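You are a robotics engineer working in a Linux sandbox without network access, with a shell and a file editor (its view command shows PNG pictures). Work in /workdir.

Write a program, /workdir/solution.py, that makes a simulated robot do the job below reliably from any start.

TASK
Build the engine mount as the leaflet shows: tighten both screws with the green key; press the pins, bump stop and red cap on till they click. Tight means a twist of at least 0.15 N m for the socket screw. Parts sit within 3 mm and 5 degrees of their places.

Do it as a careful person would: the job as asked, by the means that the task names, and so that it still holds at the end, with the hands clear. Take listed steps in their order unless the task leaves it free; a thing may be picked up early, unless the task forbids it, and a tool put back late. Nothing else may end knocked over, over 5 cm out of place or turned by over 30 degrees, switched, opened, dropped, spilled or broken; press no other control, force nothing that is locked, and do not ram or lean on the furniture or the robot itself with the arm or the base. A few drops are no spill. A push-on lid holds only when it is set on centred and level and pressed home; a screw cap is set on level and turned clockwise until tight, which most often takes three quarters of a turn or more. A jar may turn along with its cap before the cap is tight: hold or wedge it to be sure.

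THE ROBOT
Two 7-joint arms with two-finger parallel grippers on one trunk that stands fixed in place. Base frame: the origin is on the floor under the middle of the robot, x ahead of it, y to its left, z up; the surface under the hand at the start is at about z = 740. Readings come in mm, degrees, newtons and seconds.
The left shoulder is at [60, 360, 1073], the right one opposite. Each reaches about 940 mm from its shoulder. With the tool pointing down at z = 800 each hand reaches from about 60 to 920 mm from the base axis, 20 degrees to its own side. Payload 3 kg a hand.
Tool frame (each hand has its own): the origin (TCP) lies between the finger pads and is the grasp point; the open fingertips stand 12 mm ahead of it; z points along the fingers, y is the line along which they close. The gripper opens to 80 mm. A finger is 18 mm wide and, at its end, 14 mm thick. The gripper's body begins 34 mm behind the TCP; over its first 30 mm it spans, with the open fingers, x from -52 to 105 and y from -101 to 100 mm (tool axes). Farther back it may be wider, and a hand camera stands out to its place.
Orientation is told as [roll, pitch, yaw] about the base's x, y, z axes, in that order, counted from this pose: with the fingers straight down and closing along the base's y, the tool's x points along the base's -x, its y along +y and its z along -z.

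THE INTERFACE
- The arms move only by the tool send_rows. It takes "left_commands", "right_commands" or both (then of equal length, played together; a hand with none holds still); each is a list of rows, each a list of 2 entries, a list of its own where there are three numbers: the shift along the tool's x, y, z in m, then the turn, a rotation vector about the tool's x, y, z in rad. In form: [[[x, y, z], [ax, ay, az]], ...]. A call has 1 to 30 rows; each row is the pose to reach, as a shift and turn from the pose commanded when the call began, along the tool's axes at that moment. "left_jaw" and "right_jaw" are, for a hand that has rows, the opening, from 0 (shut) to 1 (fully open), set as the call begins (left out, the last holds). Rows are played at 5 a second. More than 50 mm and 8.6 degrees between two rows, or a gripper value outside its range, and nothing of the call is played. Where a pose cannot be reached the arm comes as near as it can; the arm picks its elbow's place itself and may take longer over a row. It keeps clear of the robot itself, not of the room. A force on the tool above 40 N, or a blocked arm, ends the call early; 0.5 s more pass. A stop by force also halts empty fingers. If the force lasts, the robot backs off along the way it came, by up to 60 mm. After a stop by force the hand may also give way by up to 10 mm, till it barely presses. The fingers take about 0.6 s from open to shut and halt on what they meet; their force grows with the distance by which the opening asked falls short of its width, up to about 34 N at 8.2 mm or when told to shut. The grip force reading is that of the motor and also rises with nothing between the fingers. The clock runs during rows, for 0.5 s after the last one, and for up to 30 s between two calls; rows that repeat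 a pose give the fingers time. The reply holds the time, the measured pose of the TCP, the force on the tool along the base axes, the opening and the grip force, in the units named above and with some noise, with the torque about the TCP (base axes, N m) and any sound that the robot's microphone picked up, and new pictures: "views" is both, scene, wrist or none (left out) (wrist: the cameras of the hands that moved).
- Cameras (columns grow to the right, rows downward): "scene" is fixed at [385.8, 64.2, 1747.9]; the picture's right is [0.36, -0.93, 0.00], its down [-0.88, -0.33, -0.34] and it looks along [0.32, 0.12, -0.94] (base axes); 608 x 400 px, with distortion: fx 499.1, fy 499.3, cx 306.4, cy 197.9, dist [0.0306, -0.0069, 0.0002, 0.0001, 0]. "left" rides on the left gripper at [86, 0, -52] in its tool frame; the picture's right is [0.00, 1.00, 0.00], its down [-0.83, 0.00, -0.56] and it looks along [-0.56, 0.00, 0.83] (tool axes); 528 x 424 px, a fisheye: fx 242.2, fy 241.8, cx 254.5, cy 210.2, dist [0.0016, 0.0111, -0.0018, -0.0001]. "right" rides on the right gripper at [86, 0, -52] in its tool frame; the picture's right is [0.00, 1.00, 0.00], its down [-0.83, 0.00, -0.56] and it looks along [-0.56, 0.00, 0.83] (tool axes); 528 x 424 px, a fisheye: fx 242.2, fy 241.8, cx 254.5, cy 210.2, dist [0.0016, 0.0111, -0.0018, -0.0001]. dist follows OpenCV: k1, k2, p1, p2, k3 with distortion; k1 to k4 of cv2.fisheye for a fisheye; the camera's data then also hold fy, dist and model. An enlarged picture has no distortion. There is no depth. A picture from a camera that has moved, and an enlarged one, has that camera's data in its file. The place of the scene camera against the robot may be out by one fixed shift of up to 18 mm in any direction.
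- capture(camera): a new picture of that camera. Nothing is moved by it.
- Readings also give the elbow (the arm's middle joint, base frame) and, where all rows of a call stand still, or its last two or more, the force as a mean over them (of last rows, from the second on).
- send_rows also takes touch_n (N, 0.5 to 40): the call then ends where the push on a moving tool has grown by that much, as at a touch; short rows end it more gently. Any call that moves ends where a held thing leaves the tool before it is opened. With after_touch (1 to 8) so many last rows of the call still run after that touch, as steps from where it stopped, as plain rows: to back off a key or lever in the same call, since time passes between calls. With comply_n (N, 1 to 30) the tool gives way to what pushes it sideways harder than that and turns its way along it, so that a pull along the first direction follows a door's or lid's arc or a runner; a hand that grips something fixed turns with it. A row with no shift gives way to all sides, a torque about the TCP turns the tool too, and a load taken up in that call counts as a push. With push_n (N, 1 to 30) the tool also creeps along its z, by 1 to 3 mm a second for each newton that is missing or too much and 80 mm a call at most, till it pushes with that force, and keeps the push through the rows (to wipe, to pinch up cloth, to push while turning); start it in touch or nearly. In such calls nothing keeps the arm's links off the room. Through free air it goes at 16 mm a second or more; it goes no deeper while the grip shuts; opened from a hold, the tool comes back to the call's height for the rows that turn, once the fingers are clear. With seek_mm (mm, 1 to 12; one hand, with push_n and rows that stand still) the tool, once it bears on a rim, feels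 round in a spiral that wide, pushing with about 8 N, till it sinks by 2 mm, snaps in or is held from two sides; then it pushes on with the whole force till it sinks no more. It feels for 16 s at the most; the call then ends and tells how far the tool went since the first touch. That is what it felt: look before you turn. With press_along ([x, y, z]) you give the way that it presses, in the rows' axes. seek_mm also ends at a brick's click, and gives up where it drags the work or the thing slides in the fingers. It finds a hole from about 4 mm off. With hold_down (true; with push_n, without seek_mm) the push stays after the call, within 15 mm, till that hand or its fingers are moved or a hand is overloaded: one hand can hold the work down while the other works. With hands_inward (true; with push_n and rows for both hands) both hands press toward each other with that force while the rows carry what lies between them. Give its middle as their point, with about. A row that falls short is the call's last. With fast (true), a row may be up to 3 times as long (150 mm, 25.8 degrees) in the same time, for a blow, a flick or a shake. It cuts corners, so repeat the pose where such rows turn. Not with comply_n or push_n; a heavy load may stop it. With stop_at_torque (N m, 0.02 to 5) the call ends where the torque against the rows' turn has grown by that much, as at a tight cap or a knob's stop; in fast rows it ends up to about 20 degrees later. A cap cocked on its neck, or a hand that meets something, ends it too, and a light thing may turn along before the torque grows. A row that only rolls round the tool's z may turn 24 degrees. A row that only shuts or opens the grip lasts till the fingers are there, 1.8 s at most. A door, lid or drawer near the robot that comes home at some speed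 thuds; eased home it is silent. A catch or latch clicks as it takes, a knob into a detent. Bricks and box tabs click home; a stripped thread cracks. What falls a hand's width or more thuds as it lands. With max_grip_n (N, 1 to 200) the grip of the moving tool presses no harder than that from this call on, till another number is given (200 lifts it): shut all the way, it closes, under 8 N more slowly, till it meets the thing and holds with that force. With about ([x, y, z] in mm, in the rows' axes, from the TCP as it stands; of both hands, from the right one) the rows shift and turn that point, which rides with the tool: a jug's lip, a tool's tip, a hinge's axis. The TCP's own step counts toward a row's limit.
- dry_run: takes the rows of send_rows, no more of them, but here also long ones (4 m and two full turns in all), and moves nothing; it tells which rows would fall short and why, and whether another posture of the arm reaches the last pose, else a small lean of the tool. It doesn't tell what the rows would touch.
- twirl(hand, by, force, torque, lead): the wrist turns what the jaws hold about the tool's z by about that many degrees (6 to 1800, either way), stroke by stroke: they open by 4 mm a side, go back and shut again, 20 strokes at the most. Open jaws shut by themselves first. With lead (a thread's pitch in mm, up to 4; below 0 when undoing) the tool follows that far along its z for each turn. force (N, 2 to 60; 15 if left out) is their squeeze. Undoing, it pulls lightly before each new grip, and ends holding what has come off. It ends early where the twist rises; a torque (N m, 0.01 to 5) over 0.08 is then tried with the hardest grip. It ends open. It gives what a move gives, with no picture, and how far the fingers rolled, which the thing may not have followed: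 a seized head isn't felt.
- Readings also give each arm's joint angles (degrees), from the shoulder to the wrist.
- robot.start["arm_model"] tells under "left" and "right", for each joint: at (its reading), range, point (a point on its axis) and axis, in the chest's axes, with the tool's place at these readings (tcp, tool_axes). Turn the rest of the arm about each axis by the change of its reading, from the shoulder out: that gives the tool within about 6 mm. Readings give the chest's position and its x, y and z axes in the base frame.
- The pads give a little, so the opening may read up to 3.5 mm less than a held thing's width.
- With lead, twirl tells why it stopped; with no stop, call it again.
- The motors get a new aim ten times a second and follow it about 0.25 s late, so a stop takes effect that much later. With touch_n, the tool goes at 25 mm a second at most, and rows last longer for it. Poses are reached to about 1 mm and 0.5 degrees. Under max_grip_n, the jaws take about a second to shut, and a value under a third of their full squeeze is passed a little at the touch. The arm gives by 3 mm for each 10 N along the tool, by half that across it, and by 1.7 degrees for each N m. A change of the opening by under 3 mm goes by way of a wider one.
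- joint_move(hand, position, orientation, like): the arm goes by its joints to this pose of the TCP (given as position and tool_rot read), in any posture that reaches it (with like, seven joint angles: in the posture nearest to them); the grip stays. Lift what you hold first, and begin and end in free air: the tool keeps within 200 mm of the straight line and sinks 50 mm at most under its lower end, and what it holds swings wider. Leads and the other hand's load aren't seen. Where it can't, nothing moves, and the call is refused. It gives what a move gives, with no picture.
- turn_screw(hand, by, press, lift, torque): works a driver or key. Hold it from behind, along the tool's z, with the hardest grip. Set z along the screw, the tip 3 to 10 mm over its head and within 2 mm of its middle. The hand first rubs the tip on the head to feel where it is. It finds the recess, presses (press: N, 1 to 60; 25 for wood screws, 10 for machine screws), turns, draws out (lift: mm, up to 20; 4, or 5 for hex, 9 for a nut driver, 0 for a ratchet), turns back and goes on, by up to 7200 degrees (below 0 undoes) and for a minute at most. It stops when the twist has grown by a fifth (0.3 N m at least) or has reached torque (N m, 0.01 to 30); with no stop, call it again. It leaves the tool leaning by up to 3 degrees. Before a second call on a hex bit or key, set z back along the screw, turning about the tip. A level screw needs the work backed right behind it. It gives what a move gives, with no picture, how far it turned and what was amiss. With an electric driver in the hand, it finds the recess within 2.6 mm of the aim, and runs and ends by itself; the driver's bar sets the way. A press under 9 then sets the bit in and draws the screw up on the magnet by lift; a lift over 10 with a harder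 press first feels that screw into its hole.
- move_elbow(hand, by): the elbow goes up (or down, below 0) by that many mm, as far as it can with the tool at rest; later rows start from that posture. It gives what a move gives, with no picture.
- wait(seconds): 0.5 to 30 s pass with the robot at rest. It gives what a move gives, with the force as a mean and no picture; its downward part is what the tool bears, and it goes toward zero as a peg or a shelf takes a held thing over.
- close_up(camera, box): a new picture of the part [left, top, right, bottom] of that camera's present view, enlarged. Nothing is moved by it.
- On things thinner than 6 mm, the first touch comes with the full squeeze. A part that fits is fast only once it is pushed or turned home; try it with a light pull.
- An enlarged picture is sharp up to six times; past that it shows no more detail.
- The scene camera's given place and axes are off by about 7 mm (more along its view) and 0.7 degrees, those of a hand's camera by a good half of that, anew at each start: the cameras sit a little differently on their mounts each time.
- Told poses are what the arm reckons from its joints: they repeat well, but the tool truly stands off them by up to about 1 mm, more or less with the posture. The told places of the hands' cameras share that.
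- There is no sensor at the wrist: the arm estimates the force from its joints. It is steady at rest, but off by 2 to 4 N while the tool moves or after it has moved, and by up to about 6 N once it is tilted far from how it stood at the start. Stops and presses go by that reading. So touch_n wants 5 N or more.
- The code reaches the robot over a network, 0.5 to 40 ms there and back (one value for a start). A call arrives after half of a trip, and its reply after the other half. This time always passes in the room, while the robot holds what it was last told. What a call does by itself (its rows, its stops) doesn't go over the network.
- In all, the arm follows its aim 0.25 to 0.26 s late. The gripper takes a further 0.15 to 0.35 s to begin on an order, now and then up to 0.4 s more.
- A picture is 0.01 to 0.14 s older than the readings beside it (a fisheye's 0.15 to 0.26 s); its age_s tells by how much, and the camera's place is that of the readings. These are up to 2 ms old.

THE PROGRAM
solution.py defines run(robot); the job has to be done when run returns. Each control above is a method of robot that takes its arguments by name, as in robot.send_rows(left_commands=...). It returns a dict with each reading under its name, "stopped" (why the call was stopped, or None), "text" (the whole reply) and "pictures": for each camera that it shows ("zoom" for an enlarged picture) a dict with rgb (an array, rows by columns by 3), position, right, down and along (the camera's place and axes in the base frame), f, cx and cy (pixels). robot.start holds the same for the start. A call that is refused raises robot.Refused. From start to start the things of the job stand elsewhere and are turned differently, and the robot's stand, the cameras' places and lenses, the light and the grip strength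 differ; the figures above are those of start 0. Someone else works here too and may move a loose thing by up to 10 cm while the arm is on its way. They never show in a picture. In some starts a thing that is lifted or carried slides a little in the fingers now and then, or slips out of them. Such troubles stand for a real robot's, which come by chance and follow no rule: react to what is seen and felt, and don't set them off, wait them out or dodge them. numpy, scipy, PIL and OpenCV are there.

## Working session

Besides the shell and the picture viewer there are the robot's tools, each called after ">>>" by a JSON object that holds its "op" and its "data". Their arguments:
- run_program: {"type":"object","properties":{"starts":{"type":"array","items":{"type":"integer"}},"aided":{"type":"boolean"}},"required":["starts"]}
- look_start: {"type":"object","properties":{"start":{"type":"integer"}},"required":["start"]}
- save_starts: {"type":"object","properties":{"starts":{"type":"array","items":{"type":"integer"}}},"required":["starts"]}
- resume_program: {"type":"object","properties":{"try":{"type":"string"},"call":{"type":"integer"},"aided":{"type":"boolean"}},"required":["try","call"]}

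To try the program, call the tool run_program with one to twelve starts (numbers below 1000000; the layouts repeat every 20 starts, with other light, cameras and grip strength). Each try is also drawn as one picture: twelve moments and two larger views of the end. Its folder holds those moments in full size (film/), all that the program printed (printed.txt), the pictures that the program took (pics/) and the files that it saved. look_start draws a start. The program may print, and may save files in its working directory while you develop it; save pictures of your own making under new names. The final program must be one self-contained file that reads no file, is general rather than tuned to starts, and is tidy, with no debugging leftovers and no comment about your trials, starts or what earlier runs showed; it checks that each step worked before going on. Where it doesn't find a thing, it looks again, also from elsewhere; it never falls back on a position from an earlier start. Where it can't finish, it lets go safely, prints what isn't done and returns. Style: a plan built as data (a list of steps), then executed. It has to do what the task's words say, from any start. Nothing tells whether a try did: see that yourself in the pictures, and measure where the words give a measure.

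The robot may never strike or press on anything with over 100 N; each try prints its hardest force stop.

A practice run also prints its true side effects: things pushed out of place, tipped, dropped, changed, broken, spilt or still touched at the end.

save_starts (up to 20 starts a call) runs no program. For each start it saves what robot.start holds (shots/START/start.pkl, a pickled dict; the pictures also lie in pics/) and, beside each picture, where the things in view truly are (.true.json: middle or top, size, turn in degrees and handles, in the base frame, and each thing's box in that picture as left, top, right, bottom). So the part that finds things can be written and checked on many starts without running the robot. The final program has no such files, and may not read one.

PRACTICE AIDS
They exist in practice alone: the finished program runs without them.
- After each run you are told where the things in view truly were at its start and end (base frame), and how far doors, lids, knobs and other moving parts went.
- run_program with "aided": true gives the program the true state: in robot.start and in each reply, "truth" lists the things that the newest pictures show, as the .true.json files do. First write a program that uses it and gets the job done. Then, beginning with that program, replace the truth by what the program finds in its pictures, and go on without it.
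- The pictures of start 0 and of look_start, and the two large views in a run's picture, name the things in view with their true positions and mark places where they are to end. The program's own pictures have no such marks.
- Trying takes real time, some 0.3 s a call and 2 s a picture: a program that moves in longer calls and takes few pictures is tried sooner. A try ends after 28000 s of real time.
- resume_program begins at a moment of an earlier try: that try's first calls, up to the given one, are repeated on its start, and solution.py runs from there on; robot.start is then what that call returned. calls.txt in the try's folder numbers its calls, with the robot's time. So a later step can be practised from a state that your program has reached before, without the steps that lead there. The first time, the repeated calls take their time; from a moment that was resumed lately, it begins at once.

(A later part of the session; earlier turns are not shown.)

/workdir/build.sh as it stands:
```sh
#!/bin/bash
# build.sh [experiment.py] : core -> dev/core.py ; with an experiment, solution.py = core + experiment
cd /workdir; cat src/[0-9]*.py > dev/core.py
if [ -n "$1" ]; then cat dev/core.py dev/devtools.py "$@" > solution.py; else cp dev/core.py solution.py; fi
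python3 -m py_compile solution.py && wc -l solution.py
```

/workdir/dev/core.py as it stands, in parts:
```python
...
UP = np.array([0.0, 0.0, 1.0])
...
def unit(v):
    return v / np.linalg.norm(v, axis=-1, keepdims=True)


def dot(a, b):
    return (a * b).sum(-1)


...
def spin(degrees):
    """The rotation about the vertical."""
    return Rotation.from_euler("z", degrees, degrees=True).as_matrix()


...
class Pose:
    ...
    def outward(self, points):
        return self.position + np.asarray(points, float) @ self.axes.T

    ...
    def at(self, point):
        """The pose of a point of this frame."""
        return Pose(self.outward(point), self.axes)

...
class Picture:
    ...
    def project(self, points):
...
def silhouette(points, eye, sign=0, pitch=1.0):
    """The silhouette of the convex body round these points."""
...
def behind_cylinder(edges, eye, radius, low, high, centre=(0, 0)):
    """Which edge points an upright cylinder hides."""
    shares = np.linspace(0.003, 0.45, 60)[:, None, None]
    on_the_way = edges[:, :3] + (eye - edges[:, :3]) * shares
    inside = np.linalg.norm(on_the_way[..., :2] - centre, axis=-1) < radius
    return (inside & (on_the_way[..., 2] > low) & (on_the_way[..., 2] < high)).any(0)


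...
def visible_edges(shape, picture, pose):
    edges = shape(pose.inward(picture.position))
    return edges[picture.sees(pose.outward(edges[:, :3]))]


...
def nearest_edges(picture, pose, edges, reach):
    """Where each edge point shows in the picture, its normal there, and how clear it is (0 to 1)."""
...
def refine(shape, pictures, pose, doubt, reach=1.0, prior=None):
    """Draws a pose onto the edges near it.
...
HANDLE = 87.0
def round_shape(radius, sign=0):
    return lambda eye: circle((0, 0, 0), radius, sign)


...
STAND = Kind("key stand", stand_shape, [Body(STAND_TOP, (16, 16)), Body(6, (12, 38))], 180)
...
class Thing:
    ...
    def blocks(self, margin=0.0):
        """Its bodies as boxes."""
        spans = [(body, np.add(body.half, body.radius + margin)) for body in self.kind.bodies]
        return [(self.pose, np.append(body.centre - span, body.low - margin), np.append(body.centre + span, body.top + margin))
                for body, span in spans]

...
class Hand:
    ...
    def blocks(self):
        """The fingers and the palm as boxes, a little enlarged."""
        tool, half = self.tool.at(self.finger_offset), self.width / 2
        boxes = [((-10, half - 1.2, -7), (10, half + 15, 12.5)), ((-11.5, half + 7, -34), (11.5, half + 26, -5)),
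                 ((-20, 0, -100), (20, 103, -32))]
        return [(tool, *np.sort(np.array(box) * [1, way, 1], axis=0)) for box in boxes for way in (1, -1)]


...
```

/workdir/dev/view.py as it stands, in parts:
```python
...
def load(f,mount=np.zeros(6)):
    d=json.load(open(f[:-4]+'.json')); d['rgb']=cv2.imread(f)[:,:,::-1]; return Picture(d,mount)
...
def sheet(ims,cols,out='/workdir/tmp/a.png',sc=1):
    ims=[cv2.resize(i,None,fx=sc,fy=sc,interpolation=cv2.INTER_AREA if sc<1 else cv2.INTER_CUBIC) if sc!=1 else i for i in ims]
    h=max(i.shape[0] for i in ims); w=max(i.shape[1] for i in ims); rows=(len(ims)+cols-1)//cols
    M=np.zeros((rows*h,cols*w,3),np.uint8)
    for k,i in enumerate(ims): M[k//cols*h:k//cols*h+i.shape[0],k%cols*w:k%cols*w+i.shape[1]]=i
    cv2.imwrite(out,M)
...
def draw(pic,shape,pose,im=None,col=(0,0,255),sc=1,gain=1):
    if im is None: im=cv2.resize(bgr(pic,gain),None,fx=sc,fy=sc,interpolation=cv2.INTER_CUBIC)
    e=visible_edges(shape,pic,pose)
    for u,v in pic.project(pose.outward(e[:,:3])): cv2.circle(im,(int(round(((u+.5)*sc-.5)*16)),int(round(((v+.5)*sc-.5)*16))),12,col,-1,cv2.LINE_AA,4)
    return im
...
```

```bash
cd /workdir && cat src/60_job.py
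```

```text
# ---------------------------------------------------------------- the job

class Job:
    def __init__(self, robot):
        self.hands = {side: Hand(robot, side) for side in SHOULDER}
        self.bench, self.fitted = Bench([]), []
        self.fixture = self.tray = self.stand = self.key = None

    # ------------------------------------------------------------ moving about

    def park(self, hand):
        home = np.array([430, np.sign(SHOULDER[hand.side][1]) * 460, 1040, 180, 0])
        if np.linalg.norm(hand.aim - home[:3]) > 1:
            self.sweep(hand, home, TABLE + 160)

    def sweep(self, hand, goal, height, **options):
        """Goes up to a height if the hand is lower, and over to (x, y, z, heading, lean)."""
        if hand.aim[2] < height - 1 and hand.move(at_height(hand.aim, height), step=25):
            raise Trouble("the hand caught on something on its way up")
        if hand.follow(route(hand.side, hand.stance, goal, hand.load is not None), **options):
            raise Trouble("the hand met something on its way")
        if np.linalg.norm(hand.tcp - hand.aim) > 2.5:
            note("OFF AIM", goal, hand.tcp - hand.aim, rotation_vector(hand.axes @ hand.aim_axes.T), hand=hand, text=True)
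        if "out of reach" not in hand.reply["text"]:
            hand.recentre()
        elif np.linalg.norm(hand.tcp - hand.aim) > 4:
            raise Trouble("the arm doesn't reach that far")

    def travel(self, hand, tcp, heading, lean, height=TABLE + 140, **options):
        """Brings a hand over a place, with the other one out of its way, and down to it."""
        for other in self.hands.values():
            if other is not hand:
                self.park(other)
        self.sweep(hand, [*tcp[:2], max(tcp[2], height), heading, lean], height, **options)
        if tcp[2] < height and hand.move(tcp, step=20, touch_n=15):
            raise Trouble("the hand met something on its way down")

    def hiding(self, point, without=()):
        """The boxes of the things near a point, which may hide it."""
        return [block for thing in self.bench.things for block in thing.blocks(-0.5)
                if thing not in without and np.linalg.norm((thing.pose.position - point)[:2]) < thing.kind.radius + 110]

    # ------------------------------------------------------------ looking round

    def overview(self):
        """Pictures of the whole table by each hand."""
        pictures = {}
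        for side, hand in self.hands.items():
            pictures[side] = []
            for y in np.sign(SHOULDER[side][1]) * np.array([470, 280, 90]):
                self.travel(hand, np.array([700, y, 1010]), 180, 0, opening=80, rest=2)
                pictures[side].append(hand.look([[x, y + dy, TABLE] for x in (560, 950) for dy in (-190, 190)]))
            if hand.table_tint is None:
                hand.table_tint = np.median([tint(picture.rgb) for picture in pictures[side]], axis=(0, 1, 2))
        return pictures

    def corrected(self, pictures):
        return [Picture(picture.data, self.hands[side].mount, picture.blocks, self.hands[side].table_tint)
                for side in pictures for picture in pictures[side]]

    def calibrate(self, hand, fixture):
        """Finds how the camera sits on the hand, and where the fingers truly meet."""
        offset = fixture.position - SHOULDER[hand.side]
        inward, way = bearing(offset) + 180, np.sign(SHOULDER[hand.side][1])
        pictures = []
        for turn, lean, back, aside in ((0, -15, 70, 0), (-70, 0, 90, 70), (0, 10, 150, 0), (0, 0, 70, -110),
                                        (80, 0, 70, -60), (150, 12, 70, 0)):
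            reach = min(np.hypot(*offset[:2]) - back, 790 - back)
            tcp = at_height(SHOULDER[hand.side] + spin(inward + 180) @ [reach, way * aside, 0], 935)
            self.travel(hand, tcp, inward - way * turn, lean, rest=2)
            pictures.append(hand.look(Thing(FIXTURE, fixture).frame(6)))
        hand.mount = fit_camera(pictures, fixture)
        hand.grip(0)
        picture = hand.look(hand.tool.outward(list(itertools.product((-14, 14), repeat=3))))
        picture.blocks = []
        pose = search(finger_shape, picture, [hand.tool], grid([0, 4, 0], 0.2, hand.axes), 0.3)
        pose, share = refine(finger_shape, [picture], pose, [0, 2, 0, 0, 0, 0], 0.5)
        hand.finger_offset = hand.tool.inward(pose.position) * (share > 0.35)
        note("fingers", hand.finger_offset, share, show=(picture, finger_shape, pose))
        hand.grip(80)

    def find(self, kind, pictures, count, base=0.0):
        """The likeliest things of a kind that stand free of the known ones."""
        rated = []
        for pose, likeness in candidates(kind, pictures, 0.5, base):
            if all(thing.clearance(pose.position[None])[0] > 0 for thing in self.bench.things):
                pose, share = fit_standing(kind, pictures, pose)
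                rated.append((likeness * share, Thing(kind, pose)))
        rated.sort(key=lambda entry: -entry[0])
        note("found", kind.name, *(f"{rating:.2f}{thing.pose.position[:2]}" for rating, thing in rated[:count + 1]))
        things = [thing for rating, thing in rated[:count] if rating > 0.2]
        self.bench.things += things
        return things

    def set_out(self):
        """Calibrates both hands on the fixture, and finds the workplace and all parts."""
        overview = self.overview()
        rough = candidates(FIXTURE, self.corrected(overview), 0.4)
        if not rough:
            raise Trouble("the fixture is not in sight")
        for hand in reversed(self.hands.values()):
            self.calibrate(hand, rough[0][0])
        pictures = self.corrected(overview)
        self.bench.things = []
        found = [self.find(kind, pictures, 1, base) for kind, base in ((FIXTURE, 0), (TRAY, 0), (KEY, 4))]
        if not all(found):
            raise Trouble("the fixture, the tray or the key is not in sight")
        self.fixture, self.tray, self.key = (things[0] for things in found)
        label = [sum(picture.shows("yellow", self.fixture.pose.outward([[[x, 0, 20]]])).sum() for picture in pictures)
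                 for x in (-22, 22)]
        self.fixture.pose = self.fixture.pose.spun(180 * (label[1] > label[0]))
        self.stand = Thing(STAND, fit_standing(STAND, pictures, self.key.pose.at(-4 * UP))[0])
        self.survey(pictures)

    def survey(self, pictures=None):
        """Finds the parts that are not fitted yet, and what else is on the table."""
        pictures = pictures or self.corrected(self.overview())
        self.bench.things = [self.fixture, self.tray, self.stand, self.key, *self.fitted]
        for kind, count in ((ARM, 1), (PLATE, 1), (RING, 4), (BUSH, 2), (CAP, 1)):
            count -= sum(thing.kind is kind for thing in self.fitted)
            if count:
                self.find(kind, pictures, count)
        self.survey_tray()
        self.bench.clutter, self.bench.bare = clutter_map(pictures, self.bench.things)
        note("clutter", bench=self.bench)

    def survey_tray(self):
        hand = self.hands["left" if self.tray.pose.position[1] > 0 else "right"]
        pictures = []
        for ahead in (75, 5):
            self.travel(hand, at_height(self.tray.pose.position + [ahead, 0, 0], 885), 180, 0, rest=2)
            pictures.append(hand.look(self.tray.frame(0)[:8], self.tray.blocks(-0.5)))
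        holes = [self.tray.pose.at(hole) for hole in TRAY_HOLES]
        for kind, count in ((STOP, 1), (SCREW, 2), (PIN, 2)):
            count -= sum(thing.kind is kind for thing in self.fitted)
            fits = sorted(((*fit_standing(kind, pictures, hole), hole) for hole in holes), key=lambda entry: -entry[1])
            note("tray", kind.name, *(f"{share:.2f}{pose.position[:2]}" for pose, share, hole in fits))
            for pose, share, hole in fits[:count]:
                if share > 0.25:
                    self.bench.things.append(Thing(kind, pose))
                    holes = [other for other in holes if other is not hole]

    # ------------------------------------------------------------ taking things

    def holding_point(self, hand, pose, stance, heading):
        """The TCP at which the fingers hold a thing that has this pose."""
        return pose.outward(stance.grip.point(stance.lean)) - tool_axes(heading, stance.lean) @ hand.finger_offset

    def pick(self, thing, stance):
        hand, kind, grip = self.hands[stance.side], thing.kind, stance.grip
        height = travel_height(kind, grip, stance.lean)
        above = self.holding_point(hand, thing.pose, stance, stance.heading) + 40 * UP
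        self.travel(hand, above, stance.heading, stance.lean, height, opening=grip.width + 8)
        picture = hand.look(thing.frame(7), self.hiding(thing.pose.position, [thing]))
        pose, share = fit_standing(kind, [picture], thing.pose, 5)
        free = refine(kind.shape, [picture], pose, [3, 3, 3, 0, 0, 0], 0.5)[0]
        note("pick", kind.name, stance.side, stance.heading, stance.lean, pose.position, pose.position - thing.pose.position,
             share, "free z", free.position[2] - pose.position[2], show=(picture, kind.shape, pose))
        if share < 0.3:
            raise Trouble(f"the {kind.name} is no longer where it was")
        heading = stance.heading + wrap(pose.yaw - thing.pose.yaw)
        thing.pose = pose if kind.period else Pose(pose.position, spin(heading))
        tcp = self.holding_point(hand, pose, stance, heading)
        hand.move(at_height(tcp, above[2] - 10), heading)
        if hand.move(tcp, step=5, touch_n=10) and hand.tcp[2] > tcp[2] + 2.5:
            raise Trouble(f"the fingers met something beside the {kind.name}")
        hand.load, hand.held = thing, hand.tool.relative(thing.pose)
        hand.grip(0, 5)
        note("gripped", hand=hand)
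        if abs(hand.width - grip.width + 1) > 4:
            hand.load = None
            hand.grip(grip.width + 8)
            raise Trouble(f"the fingers missed the {kind.name}")
        hand.held.position[1] += hand.finger_offset[1] - hand.held.outward(grip.point(stance.lean))[1]
        if kind.peg:
            hand.move(hand.aim + (kind.peg + 4) * UP, step=5)

    def check_load(self, hand, grip):
        """Makes sure that the thing is still in the fingers, and measures how it lies there."""
        kind = hand.load.kind
        if abs(hand.width - grip.width + 1) > 4:
            hand.load = None
            raise Trouble(f"the {kind.name} slipped out of the fingers")
        prior = hand.tool.carrying(hand.held)
        picture = hand.look(Thing(kind, prior).frame(7))
        middle, across = hand.tcp, hand.axes[:, 1]
        swings = [turned(angle * across) for angle in range(-12, 13, 4)]
        poses = [Pose(middle + swing @ (prior.position - middle), swing @ prior.axes) for swing in swings]
        pose = search(kind.shape, picture, poses, grid([4, 1.4, 4], 0.7, hand.axes), 0.9)
        doubt = np.concatenate([[2, 2, 2], 0.5 + 3 * np.abs(hand.held.axes[1])]) * [1, 1, 1, 1, 1, kind.period > 0]
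        pose, share = refine(kind.shape, [picture], pose, doubt, 0.8, prior)
        note("in hand", pose.position - prior.position, Rotation.from_matrix(prior.axes.T @ pose.axes).as_rotvec(degrees=True),
             share, show=(picture, kind.shape, pose))
        hand.held = hand.tool.relative(pose)

    def let_go(self, hand, grip, play=2.5):
        hand.load.pose = Pose(hand.tool.outward(hand.held.position), spin(hand.tool.carrying(hand.held).yaw))
        hand.grip(grip.width + 2 * play)
        hand.load = None

    # ------------------------------------------------------------ fitting things

    def sight(self, stance, goal, marks, above):
        """Where the goal is by the marks, given as (shape, place in the goal's frame), seen with the empty hand."""
        hand = self.hands[stance.side]
        tcp = self.holding_point(hand, goal, stance, stance.heading) + above * UP
        aside = (tool_axes(stance.heading, stance.lean) @ hand.camera_place) * [1, 1, 0]
        tries = [at_height(tcp - share * aside, max(TABLE + 140, tcp[2] + 20)) for share in (1, 0.7, 0.4, 0)]
        overhead = next(point for point in tries
                        if point is tries[-1] or ease(hand.side, point, stance.heading, stance.lean) > 0.3)
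        corners = np.array(list(itertools.product((-12, 12), repeat=3)))
        views = []
        for point in (overhead, tcp):
            self.travel(hand, point, stance.heading, stance.lean, opening=80 if len(marks) > 1 else stance.grip.width + 20)
            views.append([hand.look(goal.outward(place) + corners) for shape, place in marks])
        shifts = []
        for (shape, place), pictures in zip(marks, zip(*views)):
            mark = goal.at(place)
            pose = search(shape, pictures[0], [mark], grid([4, 4, 0], 0.4), 0.5)
            pose, share = refine(shape, pictures, pose, [3, 3, 1, 0, 0, 0], 1.2)
            note("sight", pose.position, pose.position - mark.position, share, show=(pictures[1], shape, pose))
            if share < 0.3:
                raise Trouble("the place for the part doesn't show")
            shifts.append(pose.position - mark.position)
        places = np.array([goal.outward(place) for shape, place in marks])
        turn = wrap(bearing(np.diff(places + shifts, axis=0)) - bearing(np.diff(places, axis=0))).sum()
        return Pose(goal.position + np.mean(shifts, axis=0), spin(goal.yaw + turn))

    def tcp_for(self, hand, position, heading=None):
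        """The TCP at which the held thing is at this place."""
        return position - (hand.axes if heading is None else tool_axes(heading, hand.lean)) @ hand.held.position

    def bring(self, hand, stance, goal, above):
        """Carries the held thing to a little above its goal, and lines it up there."""
        kind, grip = hand.load.kind, stance.grip
        tcp = self.tcp_for(hand, goal.position + (above + 15) * UP, stance.heading)
        self.travel(hand, tcp, stance.heading, hand.lean, travel_height(kind, grip, hand.lean))
        self.check_load(hand, grip)
        heading = hand.heading + (wrap(goal.yaw - hand.tool.carrying(hand.held).yaw, kind.period) if kind.period else 0)
        upright = np.degrees(np.arctan2(hand.held.axes[0, 2], -hand.held.axes[2, 2]))
        hand.move(tcp, heading, upright if abs(upright - hand.lean) > (0.7 if kind.period else 3) else hand.lean)
        hand.move(self.tcp_for(hand, goal.position + above * UP), step=8, touch_n=12)

    def lower(self, hand, goal, short=0.0, force=12, straight=False):
        """Lowers the held thing toward its goal; tells how far above that it ended."""
        target = self.tcp_for(hand, goal.position + short * UP)
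        hand.move(at_height(hand.tcp, target[2]) if straight else target, step=2.5, touch_n=force)
        left = hand.tool.outward(hand.held.position) - goal.position
        note("lowered", left, hand=hand)
        return left[2]

    def feel_in(self, hand, force):
        hand.play([(hand.aim, hand.aim_axes)] * 3, push_n=force, seek_mm=3, press_along=(-UP @ hand.aim_axes).tolist())
        hand.aim, hand.aim_axes = hand.tcp, hand.axes
        note("felt", hand=hand, text=True)

    def choose(self, kind, goal, short):
        places = stances(self.bench, kind, goal.at(short * UP), 2.5, period=kind.period)
        loose = [thing for thing in self.bench.things if thing.kind is kind and thing not in self.fitted]
        options = [(*best_transfer(stances(self.bench, kind, thing.pose, 4, [thing]), places), thing) for thing in loose]
        worth, pick, place, thing = max(options, key=lambda option: option[0] + 2 * (option[0] > 0.3) * (np.hypot(*(option[3].pose.position - self.fixture.pose.position)[:2]) < 110))
        note("choose", kind.name, worth, pick, place)
        return thing, pick, place

    def fit(self, kind, seat, marks, depth, short=0.0, press=0.0):
        """Fits a part: it is lined up by the marks, goes in by depth, and is let go so far short of its seat."""
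        goal = self.fixture.pose.at(seat)
        thing, pick, place = self.choose(kind, goal, short)
        hand = self.hands[pick.side]
        goal = self.sight(place, goal, marks, depth + 10)
        self.pick(thing, pick)
        self.bring(hand, place, goal, depth + 3)
        left = self.lower(hand, goal, short - 1)
        if left > max(depth - 2.5, 2):
            self.feel_in(hand, 9)
            left = self.lower(hand, goal, short - 1, straight=True)
        if left > short + 2 and not press:
            self.lower(hand, goal, short - 1, 18, straight=True)
        if press:
            self.lower(hand, goal, -10, press, straight=True)
        self.let_go(hand, pick.grip)
        thing.pose = goal
        self.fitted.append(thing)
        hand.move(hand.aim + 45 * UP, step=15)
        picture = hand.look(thing.frame(8))
        pose, share = fit_standing(kind, [picture], goal, 4)
        note("placed", pose.position - goal.position, share, show=(picture, kind.shape, pose))


def on_post(kind, post, height, short=0.0):
    rise = POST_TOP - height
    return (f"a {kind.name} on a post", Job.fit, (kind, post + height * UP, [(post_shape, rise * UP)], rise, short))


def on_posts(kind, height, depth, short=0.0):
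    marks = [(post_shape, post + (POST_TOP - height) * UP) for post in POSTS]
    return (f"the {kind.name}", Job.fit, (kind, height * UP, marks, depth, short))


def in_deck(kind, hole):
    return (f"a {kind.name} in the deck", Job.fit, (kind, hole + 30 * UP, [(hole_shape, 0 * UP)], kind.peg, 0, 30))


PLAN = [
    ("finding the parts", Job.set_out, ()),
    *(on_post(RING, post, 20, short=6) for post in POSTS),
    *(on_post(BUSH, post, 30) for post in POSTS),
    on_posts(ARM, 30, 42),
    *(on_post(RING, post, 62) for post in POSTS),
    on_posts(PLATE, POST_TOP, 0),
    *(("a screw in a post", Job.fit, (SCREW, post + 77 * UP, [(hole_shape, 0 * UP)], 12)) for post in POSTS),
    *(in_deck(PIN, hole) for hole in PIN_HOLES),
    in_deck(STOP, STOP_HOLE),
    ("the cap on the stud", Job.fit, (CAP, STUD + 30 * UP, [(stud_shape, 16 * UP)], 16, 0, 30)),
]
```

```bash
cd /workdir && cat dev/e12.py dev/e13.py dev/e14.py dev/m5.py dev/view.py; cat dev/t7.py; cat dev/t10.py
```

```text
def bore_shape(eye): return circle((0,0,-5.7),3.55)
def about(job,h,point,headings,**kw):
    return h.follow([[*job.tcp_for(h,point,c),c,h.lean] for c in headings],**kw)
def run(robot):
    job=restore('/workdir/runs/018_start2/state9.pkl',Counted(robot))
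    h=job.hands['right']
    for post in POSTS:
        goal=job.fixture.pose.at(post+77*UP)
        thing,pick,place=job.choose(SCREW,goal,0)
        place.heading=385
        goal=job.sight(place,goal,[(hole_shape,0*UP)],22)
        aside=(tool_axes(180,0)@h.camera_place)*[1,1,0]
        job.travel(h,at_height(goal.position-(tool_axes(385,20)@h.camera_place)*[1,1,0],880),385,20)
        p=h.look(cube(goal.position,10)); 
        hole,s1=refine(hole_shape,[p],search(hole_shape,p,[goal],grid([2,2,0],.2),.3),[2,2,0,0,0,0],.4)
        bore,s2=refine(bore_shape,[p],search(bore_shape,p,[hole],grid([1.6,1.6,0],.15),.25),[2,2,0,0,0,0],.3)
        note('bore',hole.position,s1,bore.position,s2,show=(p,bore_shape,bore))
        job.pick(thing,pick)
        job.bring(h,place,goal,15)
        job.lower(h,goal,8.5,8)
        goal=Pose(at_height(bore.position,goal.position[2]))
        h.move(job.tcp_for(h,goal.position+8.5*UP))
        left=job.lower(h,goal,0,8)
        c=385
        for k in range(5):
            about(job,h,goal.position+(left-2)*UP,np.linspace(c,c-20,3)); c-=20
            z=h.tcp[2]; note('turned',c,h.tool.outward(h.held.position)-goal.position,hand=h)
            h.move(h.aim+6*UP,step=3,rest=2); note('pull',h.tcp[2]-z,hand=h); 
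            if h.tcp[2]-z<1.5: h.move(h.aim-4*UP); break
            h.move(h.aim-6*UP,step=2)
        job.let_go(h,pick.grip); job.fitted.append(thing)
        h.move(h.aim+35*UP)
        p=h.look(cube(goal.position+12*UP,12),job.hiding(goal.position,[thing]))
        pose,share=fit_standing(SCREW,[p],goal.at(7*UP),2)
        hexa=search(socket_shape,p,[pose.spun(a) for a in range(-30,30,5)],grid([.3,.3,0],.15),.3); hexa,s2=refine(socket_shape,[p],hexa,[.3,.3,0,0,0,10],.4)
        note('screw',pose.position,share,hexa.yaw,s2,show=(p,socket_shape,hexa)); thing.pose=Pose(pose.position,hexa.axes)
    t=-20
    job.key.pose=Pose(job.key.pose.position,spin(wrap(job.key.pose.yaw,180)))
    st=Stance('right',t,KEY.grips[1],180+job.key.pose.yaw,1)
    job.pick(job.key,st)
    h.move(h.aim+30*UP,step=5)
    top=thing.pose.position+8*UP
    job.travel(h,at_height(top,top[2]+87+12),250,t,950)
    job.check_load(h,st.grip)
    save(job,'key.pkl')
def about(job,h,point,headings,**kw):
    return h.follow([[*job.tcp_for(h,point,c),c,h.lean] for c in headings],**kw)
def run(robot):
    job=restore('/workdir/runs/021_start2/key.pkl',Counted(robot))
    h=job.hands['right']; screw=job.fitted[-1]
    top=np.array([819.0,-204.6,832.2])
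    up=np.degrees(np.arctan2(h.held.axes[0,2],-h.held.axes[2,2])); note('upright',up,h.held.position)
    h.move(h.aim,lean=up)
    tipz=lambda: h.tool.outward(h.held.position)-top
    def pic(tag):
        p=h.look(cube(top+2*UP,11)); p.blocks=[]; note(tag,tipz(),show=(p,key_shape,h.tool.carrying(h.held)),hand=h)
    c=h.heading+wrap(screw.pose.yaw-(h.tool.carrying(h.held).yaw+90),60); note('c',c)
    about(job,h,top+3*UP,[c],rest=2); pic('above')
    end=c-120-6
    for k in range(6):
        h.move(job.tcp_for(h,top-7*UP,c),step=2,touch_n=7); pic('down') if k<2 else note('down',tipz(),hand=h)
        if tipz()[2]>-2:
            job.feel_in(h,8); pic('felt')
        tip=top+tipz()
        about(job,h,tip-1.5*UP,np.linspace(c,end,13),stop_at_torque=0.4,rest=2); pic('turned') if k<2 else note('turned',tipz(),hand=h)
        about(job,h,tip+8*UP,[end+3],step=4)
        c=end+126
        about(job,h,tip+8*UP,np.linspace(end,c,13),turn=8); 
        about(job,h,at_height(tip,top[2]+1.5),[c]); note('back',tipz(),hand=h)
    save(job,'key.pkl')
def about(job,h,point,headings,**kw):
    return h.follow([[*job.tcp_for(h,point,c),c,h.lean] for c in headings],**kw)
def run(robot):
    job=restore('/workdir/runs/022_start2/key.pkl',Counted(robot))
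    h=job.hands['right']
    top=np.array([819.0,-204.6,832.2])
    tipz=lambda: h.tool.outward(h.held.position)-top
    c=h.heading; end=c-126; z=-8
    for k in range(16):
        h.move(job.tcp_for(h,top+(z-0.5)*UP,c),step=4,touch_n=7); z0=tipz()[2]
        stopped=about(job,h,top+(z0-1.2)*UP,np.linspace(c,end,13),stop_at_torque=0.35,rest=1); z=tipz()[2]
        note('turned',k,z0,tipz(),h.heading,h.reading('moment'),h.reply['stopped'])
        if stopped: break
        tip=top+z*UP
        h.follow([[*job.tcp_for(h,tip+dz*UP,cc),cc,h.lean] for dz,cc in [(0,end+3),(8,end+3),*((8,cc) for cc in np.linspace(end+3,c,8))]],step=6,turn=8)
    save(job,'key.pkl')
    for k in range(3):
        h.reply=robot.wait(seconds=1); note('wait',bearing(h.axes[:,0]),h.heading,hand=h)
    for k in range(10):
        about(job,h,top+(z-1)*UP,[h.heading-2],rest=3); note('more',h.heading,bearing(h.axes[:,0])%360,hand=h)
        p=h.look(cube(top-6*UP,11)); p.blocks=[]; 
        if k%3==0: note('pic',show=(p,key_shape,h.tool.carrying(h.held)))
from view import *
j=pickle.load(open('/workdir/runs/018_start2/state9.pkl','rb'))[0]
mount=j[2]['hands']['right'][2]['mount']; cp=j[2]['hands']['right'][2]['camera_place']
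import os
def zooms(run): return sorted(glob.glob(f'/workdir/runs/{run}/pics/*_zoom.png'))
# key handle: pictures of the key in its stand and in the hand
for f in zooms('021_start2')[-2:]+zooms('015_start2')[:2]:
    p=load(f,mount); print(f,p.position,p.data['f'])
import sys; sys.path.insert(0,'/workdir/dev')
from core import *
import pickle, json, glob
np.set_printoptions(precision=2,suppress=True,linewidth=200)
def load(f,mount=np.zeros(6)):
    d=json.load(open(f[:-4]+'.json')); d['rgb']=cv2.imread(f)[:,:,::-1]; return Picture(d,mount)
def top(pic,c,half,z,step,grid=10,gain=1):
    c=np.array(c,float)[:2]; half=np.array(half)*np.ones(2)
    x,y=np.meshgrid(np.arange(c[0]-half[0],c[0]+half[0],step),np.arange(c[1]-half[1],c[1]+half[1],step),indexing='ij'); px=pic.project(np.stack([x,y,0*x+z],-1)); im,ok=pic.sample(px),pic.covers(px); im=np.clip(im*ok[...,None]*gain,0,255).astype(np.uint8)[:,:,::-1].copy()
    if grid:
        for a in np.arange(-(half[0]//grid)*grid,half[0],grid):
            for b in np.arange(-(half[1]//grid)*grid,half[1],grid):
                cv2.circle(im,(int(round((b+half[1])/step)),int(round((a+half[0])/step))),1 if (a or b) else 3,(0,0,255),-1)
    return im
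def sheet(ims,cols,out='/workdir/tmp/a.png',sc=1):
    ims=[cv2.resize(i,None,fx=sc,fy=sc,interpolation=cv2.INTER_AREA if sc<1 else cv2.INTER_CUBIC) if sc!=1 else i for i in ims]
    h=max(i.shape[0] for i in ims); w=max(i.shape[1] for i in ims); rows=(len(ims)+cols-1)//cols
    M=np.zeros((rows*h,cols*w,3),np.uint8)
    for k,i in enumerate(ims): M[k//cols*h:k//cols*h+i.shape[0],k%cols*w:k%cols*w+i.shape[1]]=i
    cv2.imwrite(out,M)
def bgr(pic,gain=1): return np.clip(pic.rgb[:,:,::-1]*gain,0,255).astype(np.uint8).copy()
def draw(pic,shape,pose,im=None,col=(0,0,255),sc=1,gain=1):
    if im is None: im=cv2.resize(bgr(pic,gain),None,fx=sc,fy=sc,interpolation=cv2.INTER_CUBIC)
    e=visible_edges(shape,pic,pose)
    for u,v in pic.project(pose.outward(e[:,:3])): cv2.circle(im,(int(round(((u+.5)*sc-.5)*16)),int(round(((v+.5)*sc-.5)*16))),12,col,-1,cv2.LINE_AA,4)
    return im
def pfit(make,x0,pics,reach=1.0,show=None):
    """fit free parameters of an edge model make(x,eye) in world coordinates"""
    x=np.array(x0,float); I=Pose(np.zeros(3))
    for sh in (1,1,.6,.4,.3,.3):
        M=[]
        for p in pics:
            e=make(x,p.position); n=len(e); ok=p.sees(e[:,:3])
            w=max(sh*reach/pixel_size(p,e[0,:3]),1.5)
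            f,nr,cl=nearest_edges(p,I,e,w); M.append((p,f,nr,cl*ok/w,x.copy()))
        def res(y):
            return np.concatenate([dot(f-p.project(make(y,p.position)[:,:3]),nr)*cl*2 for p,f,nr,cl,_ in M]+[(y-x0)*.02])
        r=least_squares(res,x,loss='cauchy',f_scale=.5); x=r.x
    return x
def circ(c,r,sign=0,n=60):
    a=np.arange(n)*2*np.pi/n; z=0*a
    return np.column_stack([c[0]+r*np.cos(a),c[1]+r*np.sin(a),c[2]+z,-np.sin(a),np.cos(a),z,z+sign])
def seg(a,b,sign=0,n=30):
    a,b=np.array(a,float),np.array(b,float); s=np.linspace(.05,.95,n)[:,None]
    return np.column_stack([a+(b-a)*s,np.tile([*unit(b-a),sign],(n,1))])
from view import *
import re,time
def layout(st):
    T={}
    for f in glob.glob(f'/workdir/shots/{st}/pics/*.true.json')+glob.glob(f'/workdir/shots/{st}/*.true.json'):
        j=json.load(open(f)); j=j['things'] if isinstance(j,dict) else j
        for t in j: T[t['name'],tuple(t.get('centre',t.get('middle')))]=t
    return list(T.values())
def bench_of(st):
    T=layout(st); get=lambda n:[t for t in T if n in t['name']]
    if get('bump'): f=np.array(get('bump')[0]['centre'])+[56,181,0]
    else: f=np.array(get('foot')[0]['centre'])
    f[2]=740; F=Pose(f)
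    th=[Thing(FIXTURE,F),Thing(TRAY,F.at([-80,-225,0])),Thing(STAND,F.at([40,-220,0])),Thing(KEY,F.at([40,-220,4]))]
    th+=[Thing(k,F.at([x,y,16])) for k,x,y in ((SCREW,-104,-181),(SCREW,-104,-225),(PIN,-104,-269),(PIN,-56,-225),(STOP,-56,-181))]
    for n,k in (('ring',RING),('bush',BUSH),('arm',ARM),('plate',PLATE),('cap',CAP)):
        for t in get(n):
            p=Pose(at_height(t['centre'],740),spin(t['yaw']+90))
            th.append(Thing(k,p.at([24.5,0,0]) if k is ARM else p))
    cl=np.zeros(CELLS.shape[:2]); cl[(CELLS[...,1]>f[1]+400)&(CELLS[...,0]>640)]=50
    cl=np.maximum(cl,1.7*(CELLS[...,0]-945))
    return Bench(th,cl),F
if __name__=='__main__':
  for st in map(int,sys.argv[1:]):
    b,F=bench_of(st); done=set(); out=[]
    P=[(RING,POSTS[0]+20*UP),(RING,POSTS[1]+20*UP),(BUSH,POSTS[0]+30*UP),(BUSH,POSTS[1]+30*UP),(ARM,30*UP),(RING,POSTS[0]+62*UP),(RING,POSTS[1]+62*UP),(PLATE,72*UP),(SCREW,POSTS[0]+77*UP),(SCREW,POSTS[1]+77*UP),(PIN,PIN_HOLES[0]+30*UP),(PIN,PIN_HOLES[1]+30*UP),(STOP,STOP_HOLE+30*UP),(CAP,STUD+30*UP)]
    t0=time.time()
    for k,g in P:
        goal=F.at(g); up={ARM:22,RING:4 if g[2]<30 else 0}.get(k,0)
        pl=stances(b,k,goal.at(up*UP),1.5,period=k.period)
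        C=[t for t in b.things if t.kind is k and t not in done]
        if not C: out.append(k.name[:4]+':missing'); continue
        R=[(best_transfer(pk,pl),t,pk) for t in C for pk in [stances(b,k,t.pose,4,[t])]]
        (w,a,c),t,pk=max(R,key=lambda r:r[0][0]+.001*bool(r[2]))
        out.append(f"{k.name[-4:]}:{a.side[0]}{a.lean}/{w:.1f}" if a else f"{k.name[-4:]}:{'STAGE' if pk and pl else 'NOPICK' if pl else 'NOPLACE'}{t.pose.position[:2].astype(int)}")
        t.pose=goal; done.add(t)
    print(st,*out,round(time.time()-t0))
from view import *
cs=np.arange(60,330,5.)
for f in ((818,-160),(818,-110),(818,-60),(818,-10),(818,40),(868,-60)):
    out=[]
    for t in (-25,-30,-35,-40,-45):
        s=f't{t} key {ease("right",[f[0]+40,f[1]-220,831],180,t):.1f}'
        for dy in (45,-45):
            e=np.min([ease('right',[f[0],f[1]+dy,z],cs,t) for z in (908,925)],axis=0); ok=cs[e>0.8]
            s+=f' [{ok.min():.0f}..{ok.max():.0f}]' if len(ok) else ' []'
        out.append(s)
    print(f,' | '.join(out))
print(posture('right',[818,85,915],np.arange(150,270,15.),-40)[1].round())
print(posture('right',[818,-205,915],np.arange(120,270,15.),-40)[1].round())
```

```bash
cd /workdir && ls runs/021_start2/pics | tail -8; cat runs/021_start2/log.txt | tail -12 | cut -c1-260; python3 tmp/tile.py tmp/a.png 2 1.4 runs/021_start2/pics/398_zoom.png runs/021_start2/pics/406_zoom.png; cat tmp/tile.py
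```

```text
381_zoom.json
381_zoom.png
393_zoom.json
393_zoom.png
398_zoom.json
398_zoom.png
406_zoom.json
406_zoom.png
[329] bore [ 818.62 -205.5   818.35] 0.78 [ 818.15 -205.03  818.35] 0.87 #7
[332] pick screw right 230.00 20 [ 713.44 -384.8   756.  ] [-1.19 -0.36 -0.  ] 0.91 free z -0.35 #8
[335] gripped | p=[ 713.8 -385.7  772.2] F=[-0.7 -0.8 -0.1] M=[-0.06 -0.04  0.13] w=11.9 q=[  1  50   1  88 -18  58 -37] 
[340] in hand [-1.24 -0.57 -1.91] [-0.59  1.52  0.  ] 0.75 #9
[343] lowered [ 0.1  -0.64  8.84] | p=[ 821.8 -204.3  845.2] F=[-0.7 -2.1 -0.2] M=[ 0.2  -0.01  0.19] w=11.9 q=[ -17   56   35   83  -39   32 -174] 
[345] lowered [-0.16 -0.45  3.44] | p=[ 819.5 -204.5  839.8] F=[-0.1 -1.  -0.7] M=[0.21 0.02 0.16] w=11.9 q=[ -17   57   35   84  -40   32 -174] stopped in row 4 (right hand): the force on the tool changed by as much
[346] turned 365 [-0.29 -0.19  3.24] | p=[ 819.6 -204.7  839.6] F=[-0.3 -0.4  4.1] M=[-0.04  0.11  0.21] w=11.9 q=[  -9   53   25   84  -40   31 -149] 
[347] pull 0.10 | p=[ 819.6 -204.7  839.7] F=[  0.6   1.6 -10.6] M=[-0.13 -0.06  0.11] w=11.9 q=[  -9   53   25   84  -40   31 -149] 
[351] screw [ 820.56 -204.5   825.35] 0.53 15.25 0.36 #10
[356] pick key right 180.26 -20 [ 856.63 -379.95  744.  ] [-0.75 -0.03 -0.  ] 0.53 free z -0.43 #11
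[359] gripped | p=[ 856.9 -380.6  831.3] F=[ 0.9 -1.2 -0.3] M=[0.26 0.15 0.15] w=69.5 q=[-3 54  2 78 -2 28 -1] 
[364] in hand [ 0.93  2.42 -0.52] [ 0.05 -2.35  0.17] 0.83 #12
import sys, cv2, numpy as np
out=sys.argv[1]; cols=int(sys.argv[2]); sc=float(sys.argv[3]); fs=sys.argv[4:]
ims=[]
for f in fs:
    im=cv2.imread(f); im=cv2.resize(im,None,fx=sc,fy=sc,interpolation=cv2.INTER_CUBIC if sc>1 else cv2.INTER_AREA)
    cv2.putText(im,f.split('/')[-1][:-4],(4,14),0,0.45,(0,255,255),1); ims.append(im)
h=max(i.shape[0] for i in ims); w=max(i.shape[1] for i in ims)
rows=(len(ims)+cols-1)//cols
M=np.zeros((rows*h,cols*w,3),np.uint8)
for k,i in enumerate(ims): M[k//cols*h:k//cols*h+i.shape[0],k%cols*w:k%cols*w+i.shape[1]]=i
cv2.imwrite(out,M)
```

View /workdir/tmp/a.png

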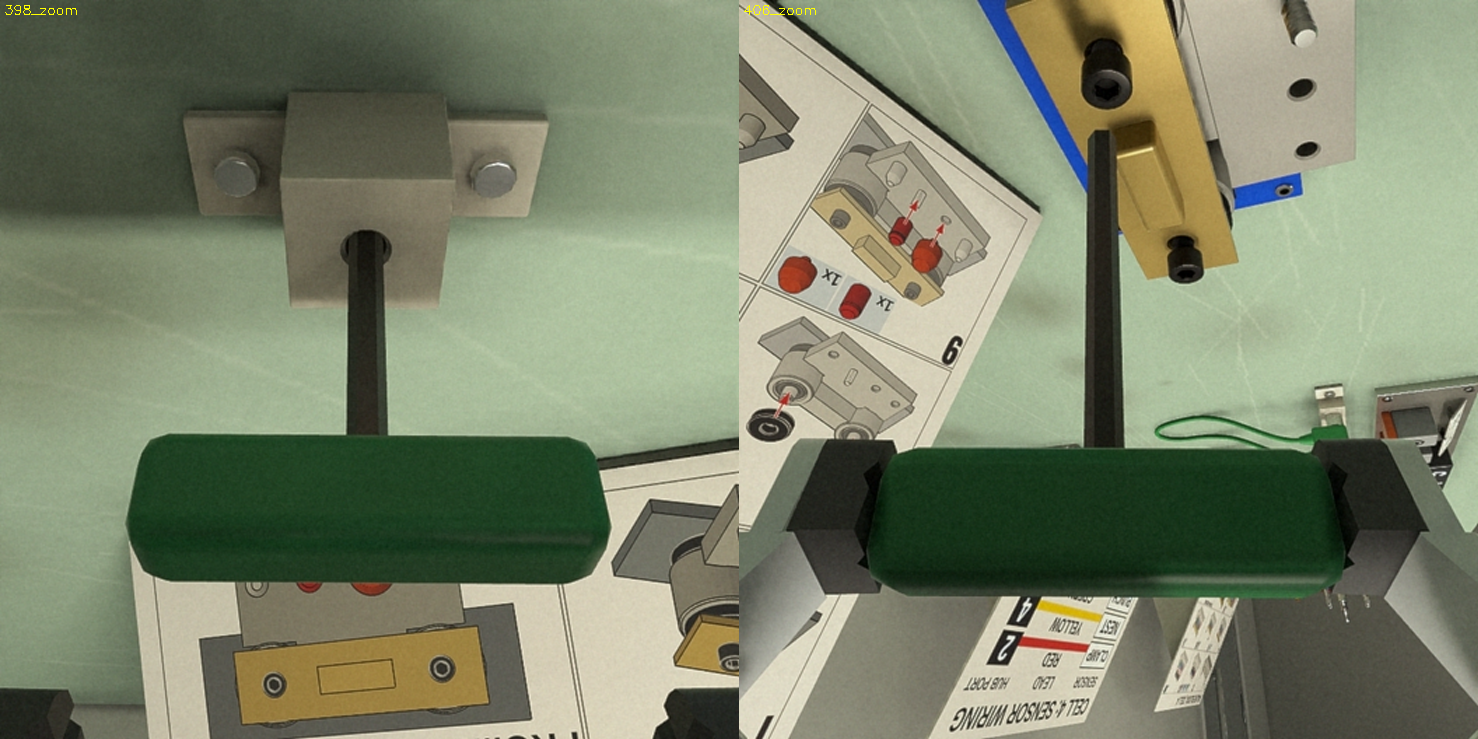

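```bash
cd /workdir && ./build.sh >/dev/null; cat > dev/m5.py <<'EOF'
from view import *
j=pickle.load(open('/workdir/runs/018_start2/state9.pkl','rb'))[0]
mount=j[2]['hands']['right'][2]['mount']
p=load('/workdir/runs/021_start2/pics/398_zoom.png',mount)
q=load('/workdir/runs/021_start2/pics/406_zoom.png',mount)
def mk(a,L,h,c,pat):
    def shape(eye):
        corners = np.array(list(itertools.product((c-a, a-c), (c-L, L-c), (HANDLE - h+c, HANDLE + h-c))))
        rounding = c * unit(np.array([v for v in itertools.product(pat, repeat=3) if any(v)]))
        hexagon = [(3.35 * np.sin(angle), 3.35 * np.cos(angle)) for angle in np.radians(range(0, 360, 60))]
        shaft = silhouette(np.array([(*corner, z) for corner in hexagon for z in (0, HANDLE)]), eye, 1, 0.7)
        shaft = shaft[~behind_cylinder(shaft, eye, 14, HANDLE - 10, HANDLE + 10) & (shaft[:, 2] < HANDLE - 12)]
        return np.vstack([silhouette((corners[:, None] + rounding).reshape(-1, 3), eye, 0, 1.0), shaft])
    return shape
P0=Pose(np.array([857.4,-380,744.]),spin(0.2))
stand=Thing(STAND,Pose(np.array([857.4,-380,740.])))
p.blocks=stand.blocks(-.5)
best=[]
for c in (3,4,4.5,5,6):
  for pat in ((-1,0,1),(-1,-.4,0,.4,1)):
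    sh=mk(9,35,9,c,pat)
    pose,s=refine(sh,[p],P0,[2,2,1,0,0,2],1.0)
    print(c,len(pat),pose.position,s); best.append((s,sh,pose))
s,sh,pose=max(best,key=lambda e:e[0])
sheet([draw(p,sh,pose,sc=2)],1)
EOF
cd dev && python3 m5.py
```

```text
3 3 [ 857.77 -380.24  743.02] 0.532324000135763
3 5 [ 855.68 -380.29  744.6 ] 0.5110437199905669
4 3 [ 859.26 -380.18  742.58] 0.6942791095242122
4 5 [ 858.15 -380.23  742.86] 0.5807778594358393
4.5 3 [ 858.95 -380.21  742.95] 0.6910547729210725
4.5 5 [ 858.33 -380.21  742.98] 0.5851784018157107
5 3 [ 858.47 -380.22  743.41] 0.6820289400156943
5 5 [ 858.1  -380.22  743.28] 0.5962022567145521
6 3 [ 857.48 -380.24  744.31] 0.650189189746138
6 5 [ 857.98 -380.23  743.72] 0.6154539924741071
```

View /workdir/tmp/a.png

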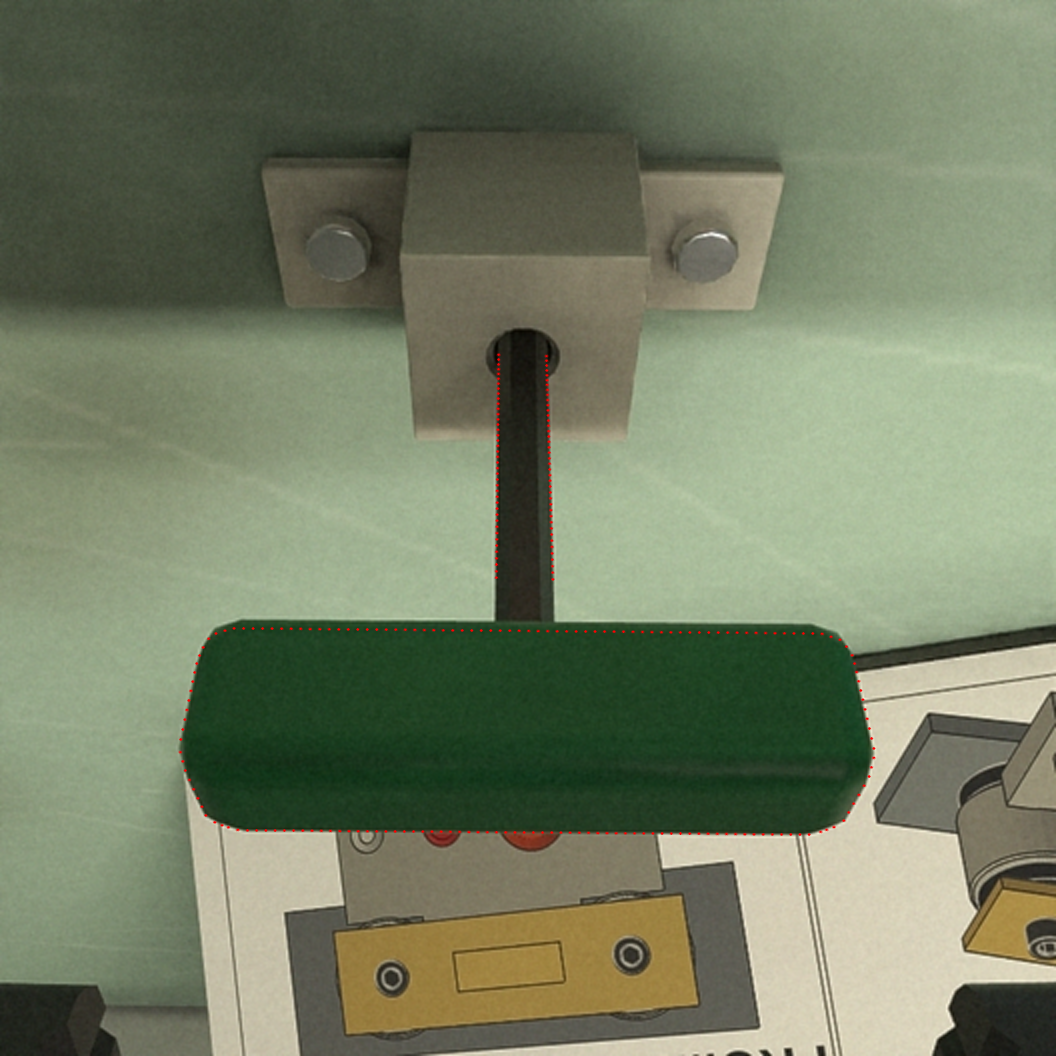

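```bash
cd /workdir && cat > dev/m5.py <<'EOF'
from view import *
j=pickle.load(open('/workdir/runs/018_start2/state9.pkl','rb'))[0]
mount=j[2]['hands']['right'][2]['mount']
p=load('/workdir/runs/021_start2/pics/398_zoom.png',mount)
q=load('/workdir/runs/021_start2/pics/406_zoom.png',mount)
def mk(a,L,h,c,pat):
    def shape(eye):
        corners = np.array(list(itertools.product((c-a, a-c), (c-L, L-c), (96-2*h+c, 96-c))))
        rounding = c * unit(np.array([v for v in itertools.product(pat, repeat=3) if any(v)]))
        return silhouette((corners[:, None] + rounding).reshape(-1, 3), eye, 0, 1.0)
    return shape
P0=Pose(np.array([857.4,-380,744.]),spin(0.2))
st,s=refine(stand_shape,[p],Pose(np.array([857.4,-380,740.]),spin(.2)),[2,2,0,0,0,2],1.5); print(st.position,st.yaw,s)
hole,s=refine(round_shape(5),[p],st.at(28*UP),[2,2,0,0,0,0],1.); print(hole.position,s)
best=[]
for h in (9,9.5,10,10.5,11):
 for c in (3,3.5,4,4.5,5):
  for pat in ((-1,0,1),):
    sh=mk(9,35,h,c,pat)
    pose,s=refine(sh,[p],st.at(4*UP),[2,2,0,0,0,2],1.0)
    if s>.7: print(h,c,len(pat),pose.position,round(s,2))
    best.append((s,sh,pose))
s,sh,pose=max(best,key=lambda e:e[0])
sheet([draw(p,sh,pose,sc=2)],1)
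EOF
cd dev && python3 m5.py
```

```text
[ 857.46 -380.24  740.  ] 0.09608493374693725 0.5193650216592421
[ 857.07 -379.85  768.  ] 0.1018814998159707
9.5 4.5 3 [ 856.79 -379.51  744.  ] 0.82
```

```bash
cd /workdir && cat >> dev/m5.py <<'EOF'
def rms(sh,pic,pose):
    e=visible_edges(sh,pic,pose); f,n,c=nearest_edges(pic,pose,e,5); g=dot(f-pic.project(pose.outward(e[:,:3])),n)
    return np.sqrt((np.minimum(g**2,9)*c).sum()/c.sum())
R=[]
for h in (9,9.5,10,10.5,11):
 for c in (3,4,4.5,5,5.4,6):
  for pat in ((-1,0,1),(-1,-.5,0,.5,1)):
    sh=mk(9,35,h,c,pat)
    pose,s=refine(sh,[p],st.at(4*UP),[2,2,0,0,0,2],1.5)
    R.append((rms(sh,p,pose),h,c,len(pat),pose.position))
for r in sorted(R,key=lambda r:r[0])[:8]: print(r)
EOF
cd dev && python3 m5.py | tail -8
```

```text
(np.float64(0.5234053640139473), 10, 5.4, 3, array([ 857.54, -380.19,  744.  ]))
(np.float64(0.8395607940480007), 9.5, 4.5, 3, array([ 856.79, -379.48,  744.  ]))
(np.float64(0.9126854621582142), 10, 6, 5, array([ 857.17, -380.11,  744.  ]))
(np.float64(0.9152666094609815), 10.5, 6, 3, array([ 858.29, -380.41,  744.  ]))
(np.float64(0.9627251916041974), 9, 5.4, 3, array([ 857.61, -380.35,  744.  ]))
(np.float64(0.9813964554540162), 11, 5.4, 3, array([ 857.63, -380.15,  744.  ]))
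(np.float64(1.0209277401376284), 9, 6, 3, array([ 858.11, -380.27,  744.  ]))
(np.float64(1.0255438286901253), 9, 4, 3, array([ 856.19, -379.23,  744.  ]))
```

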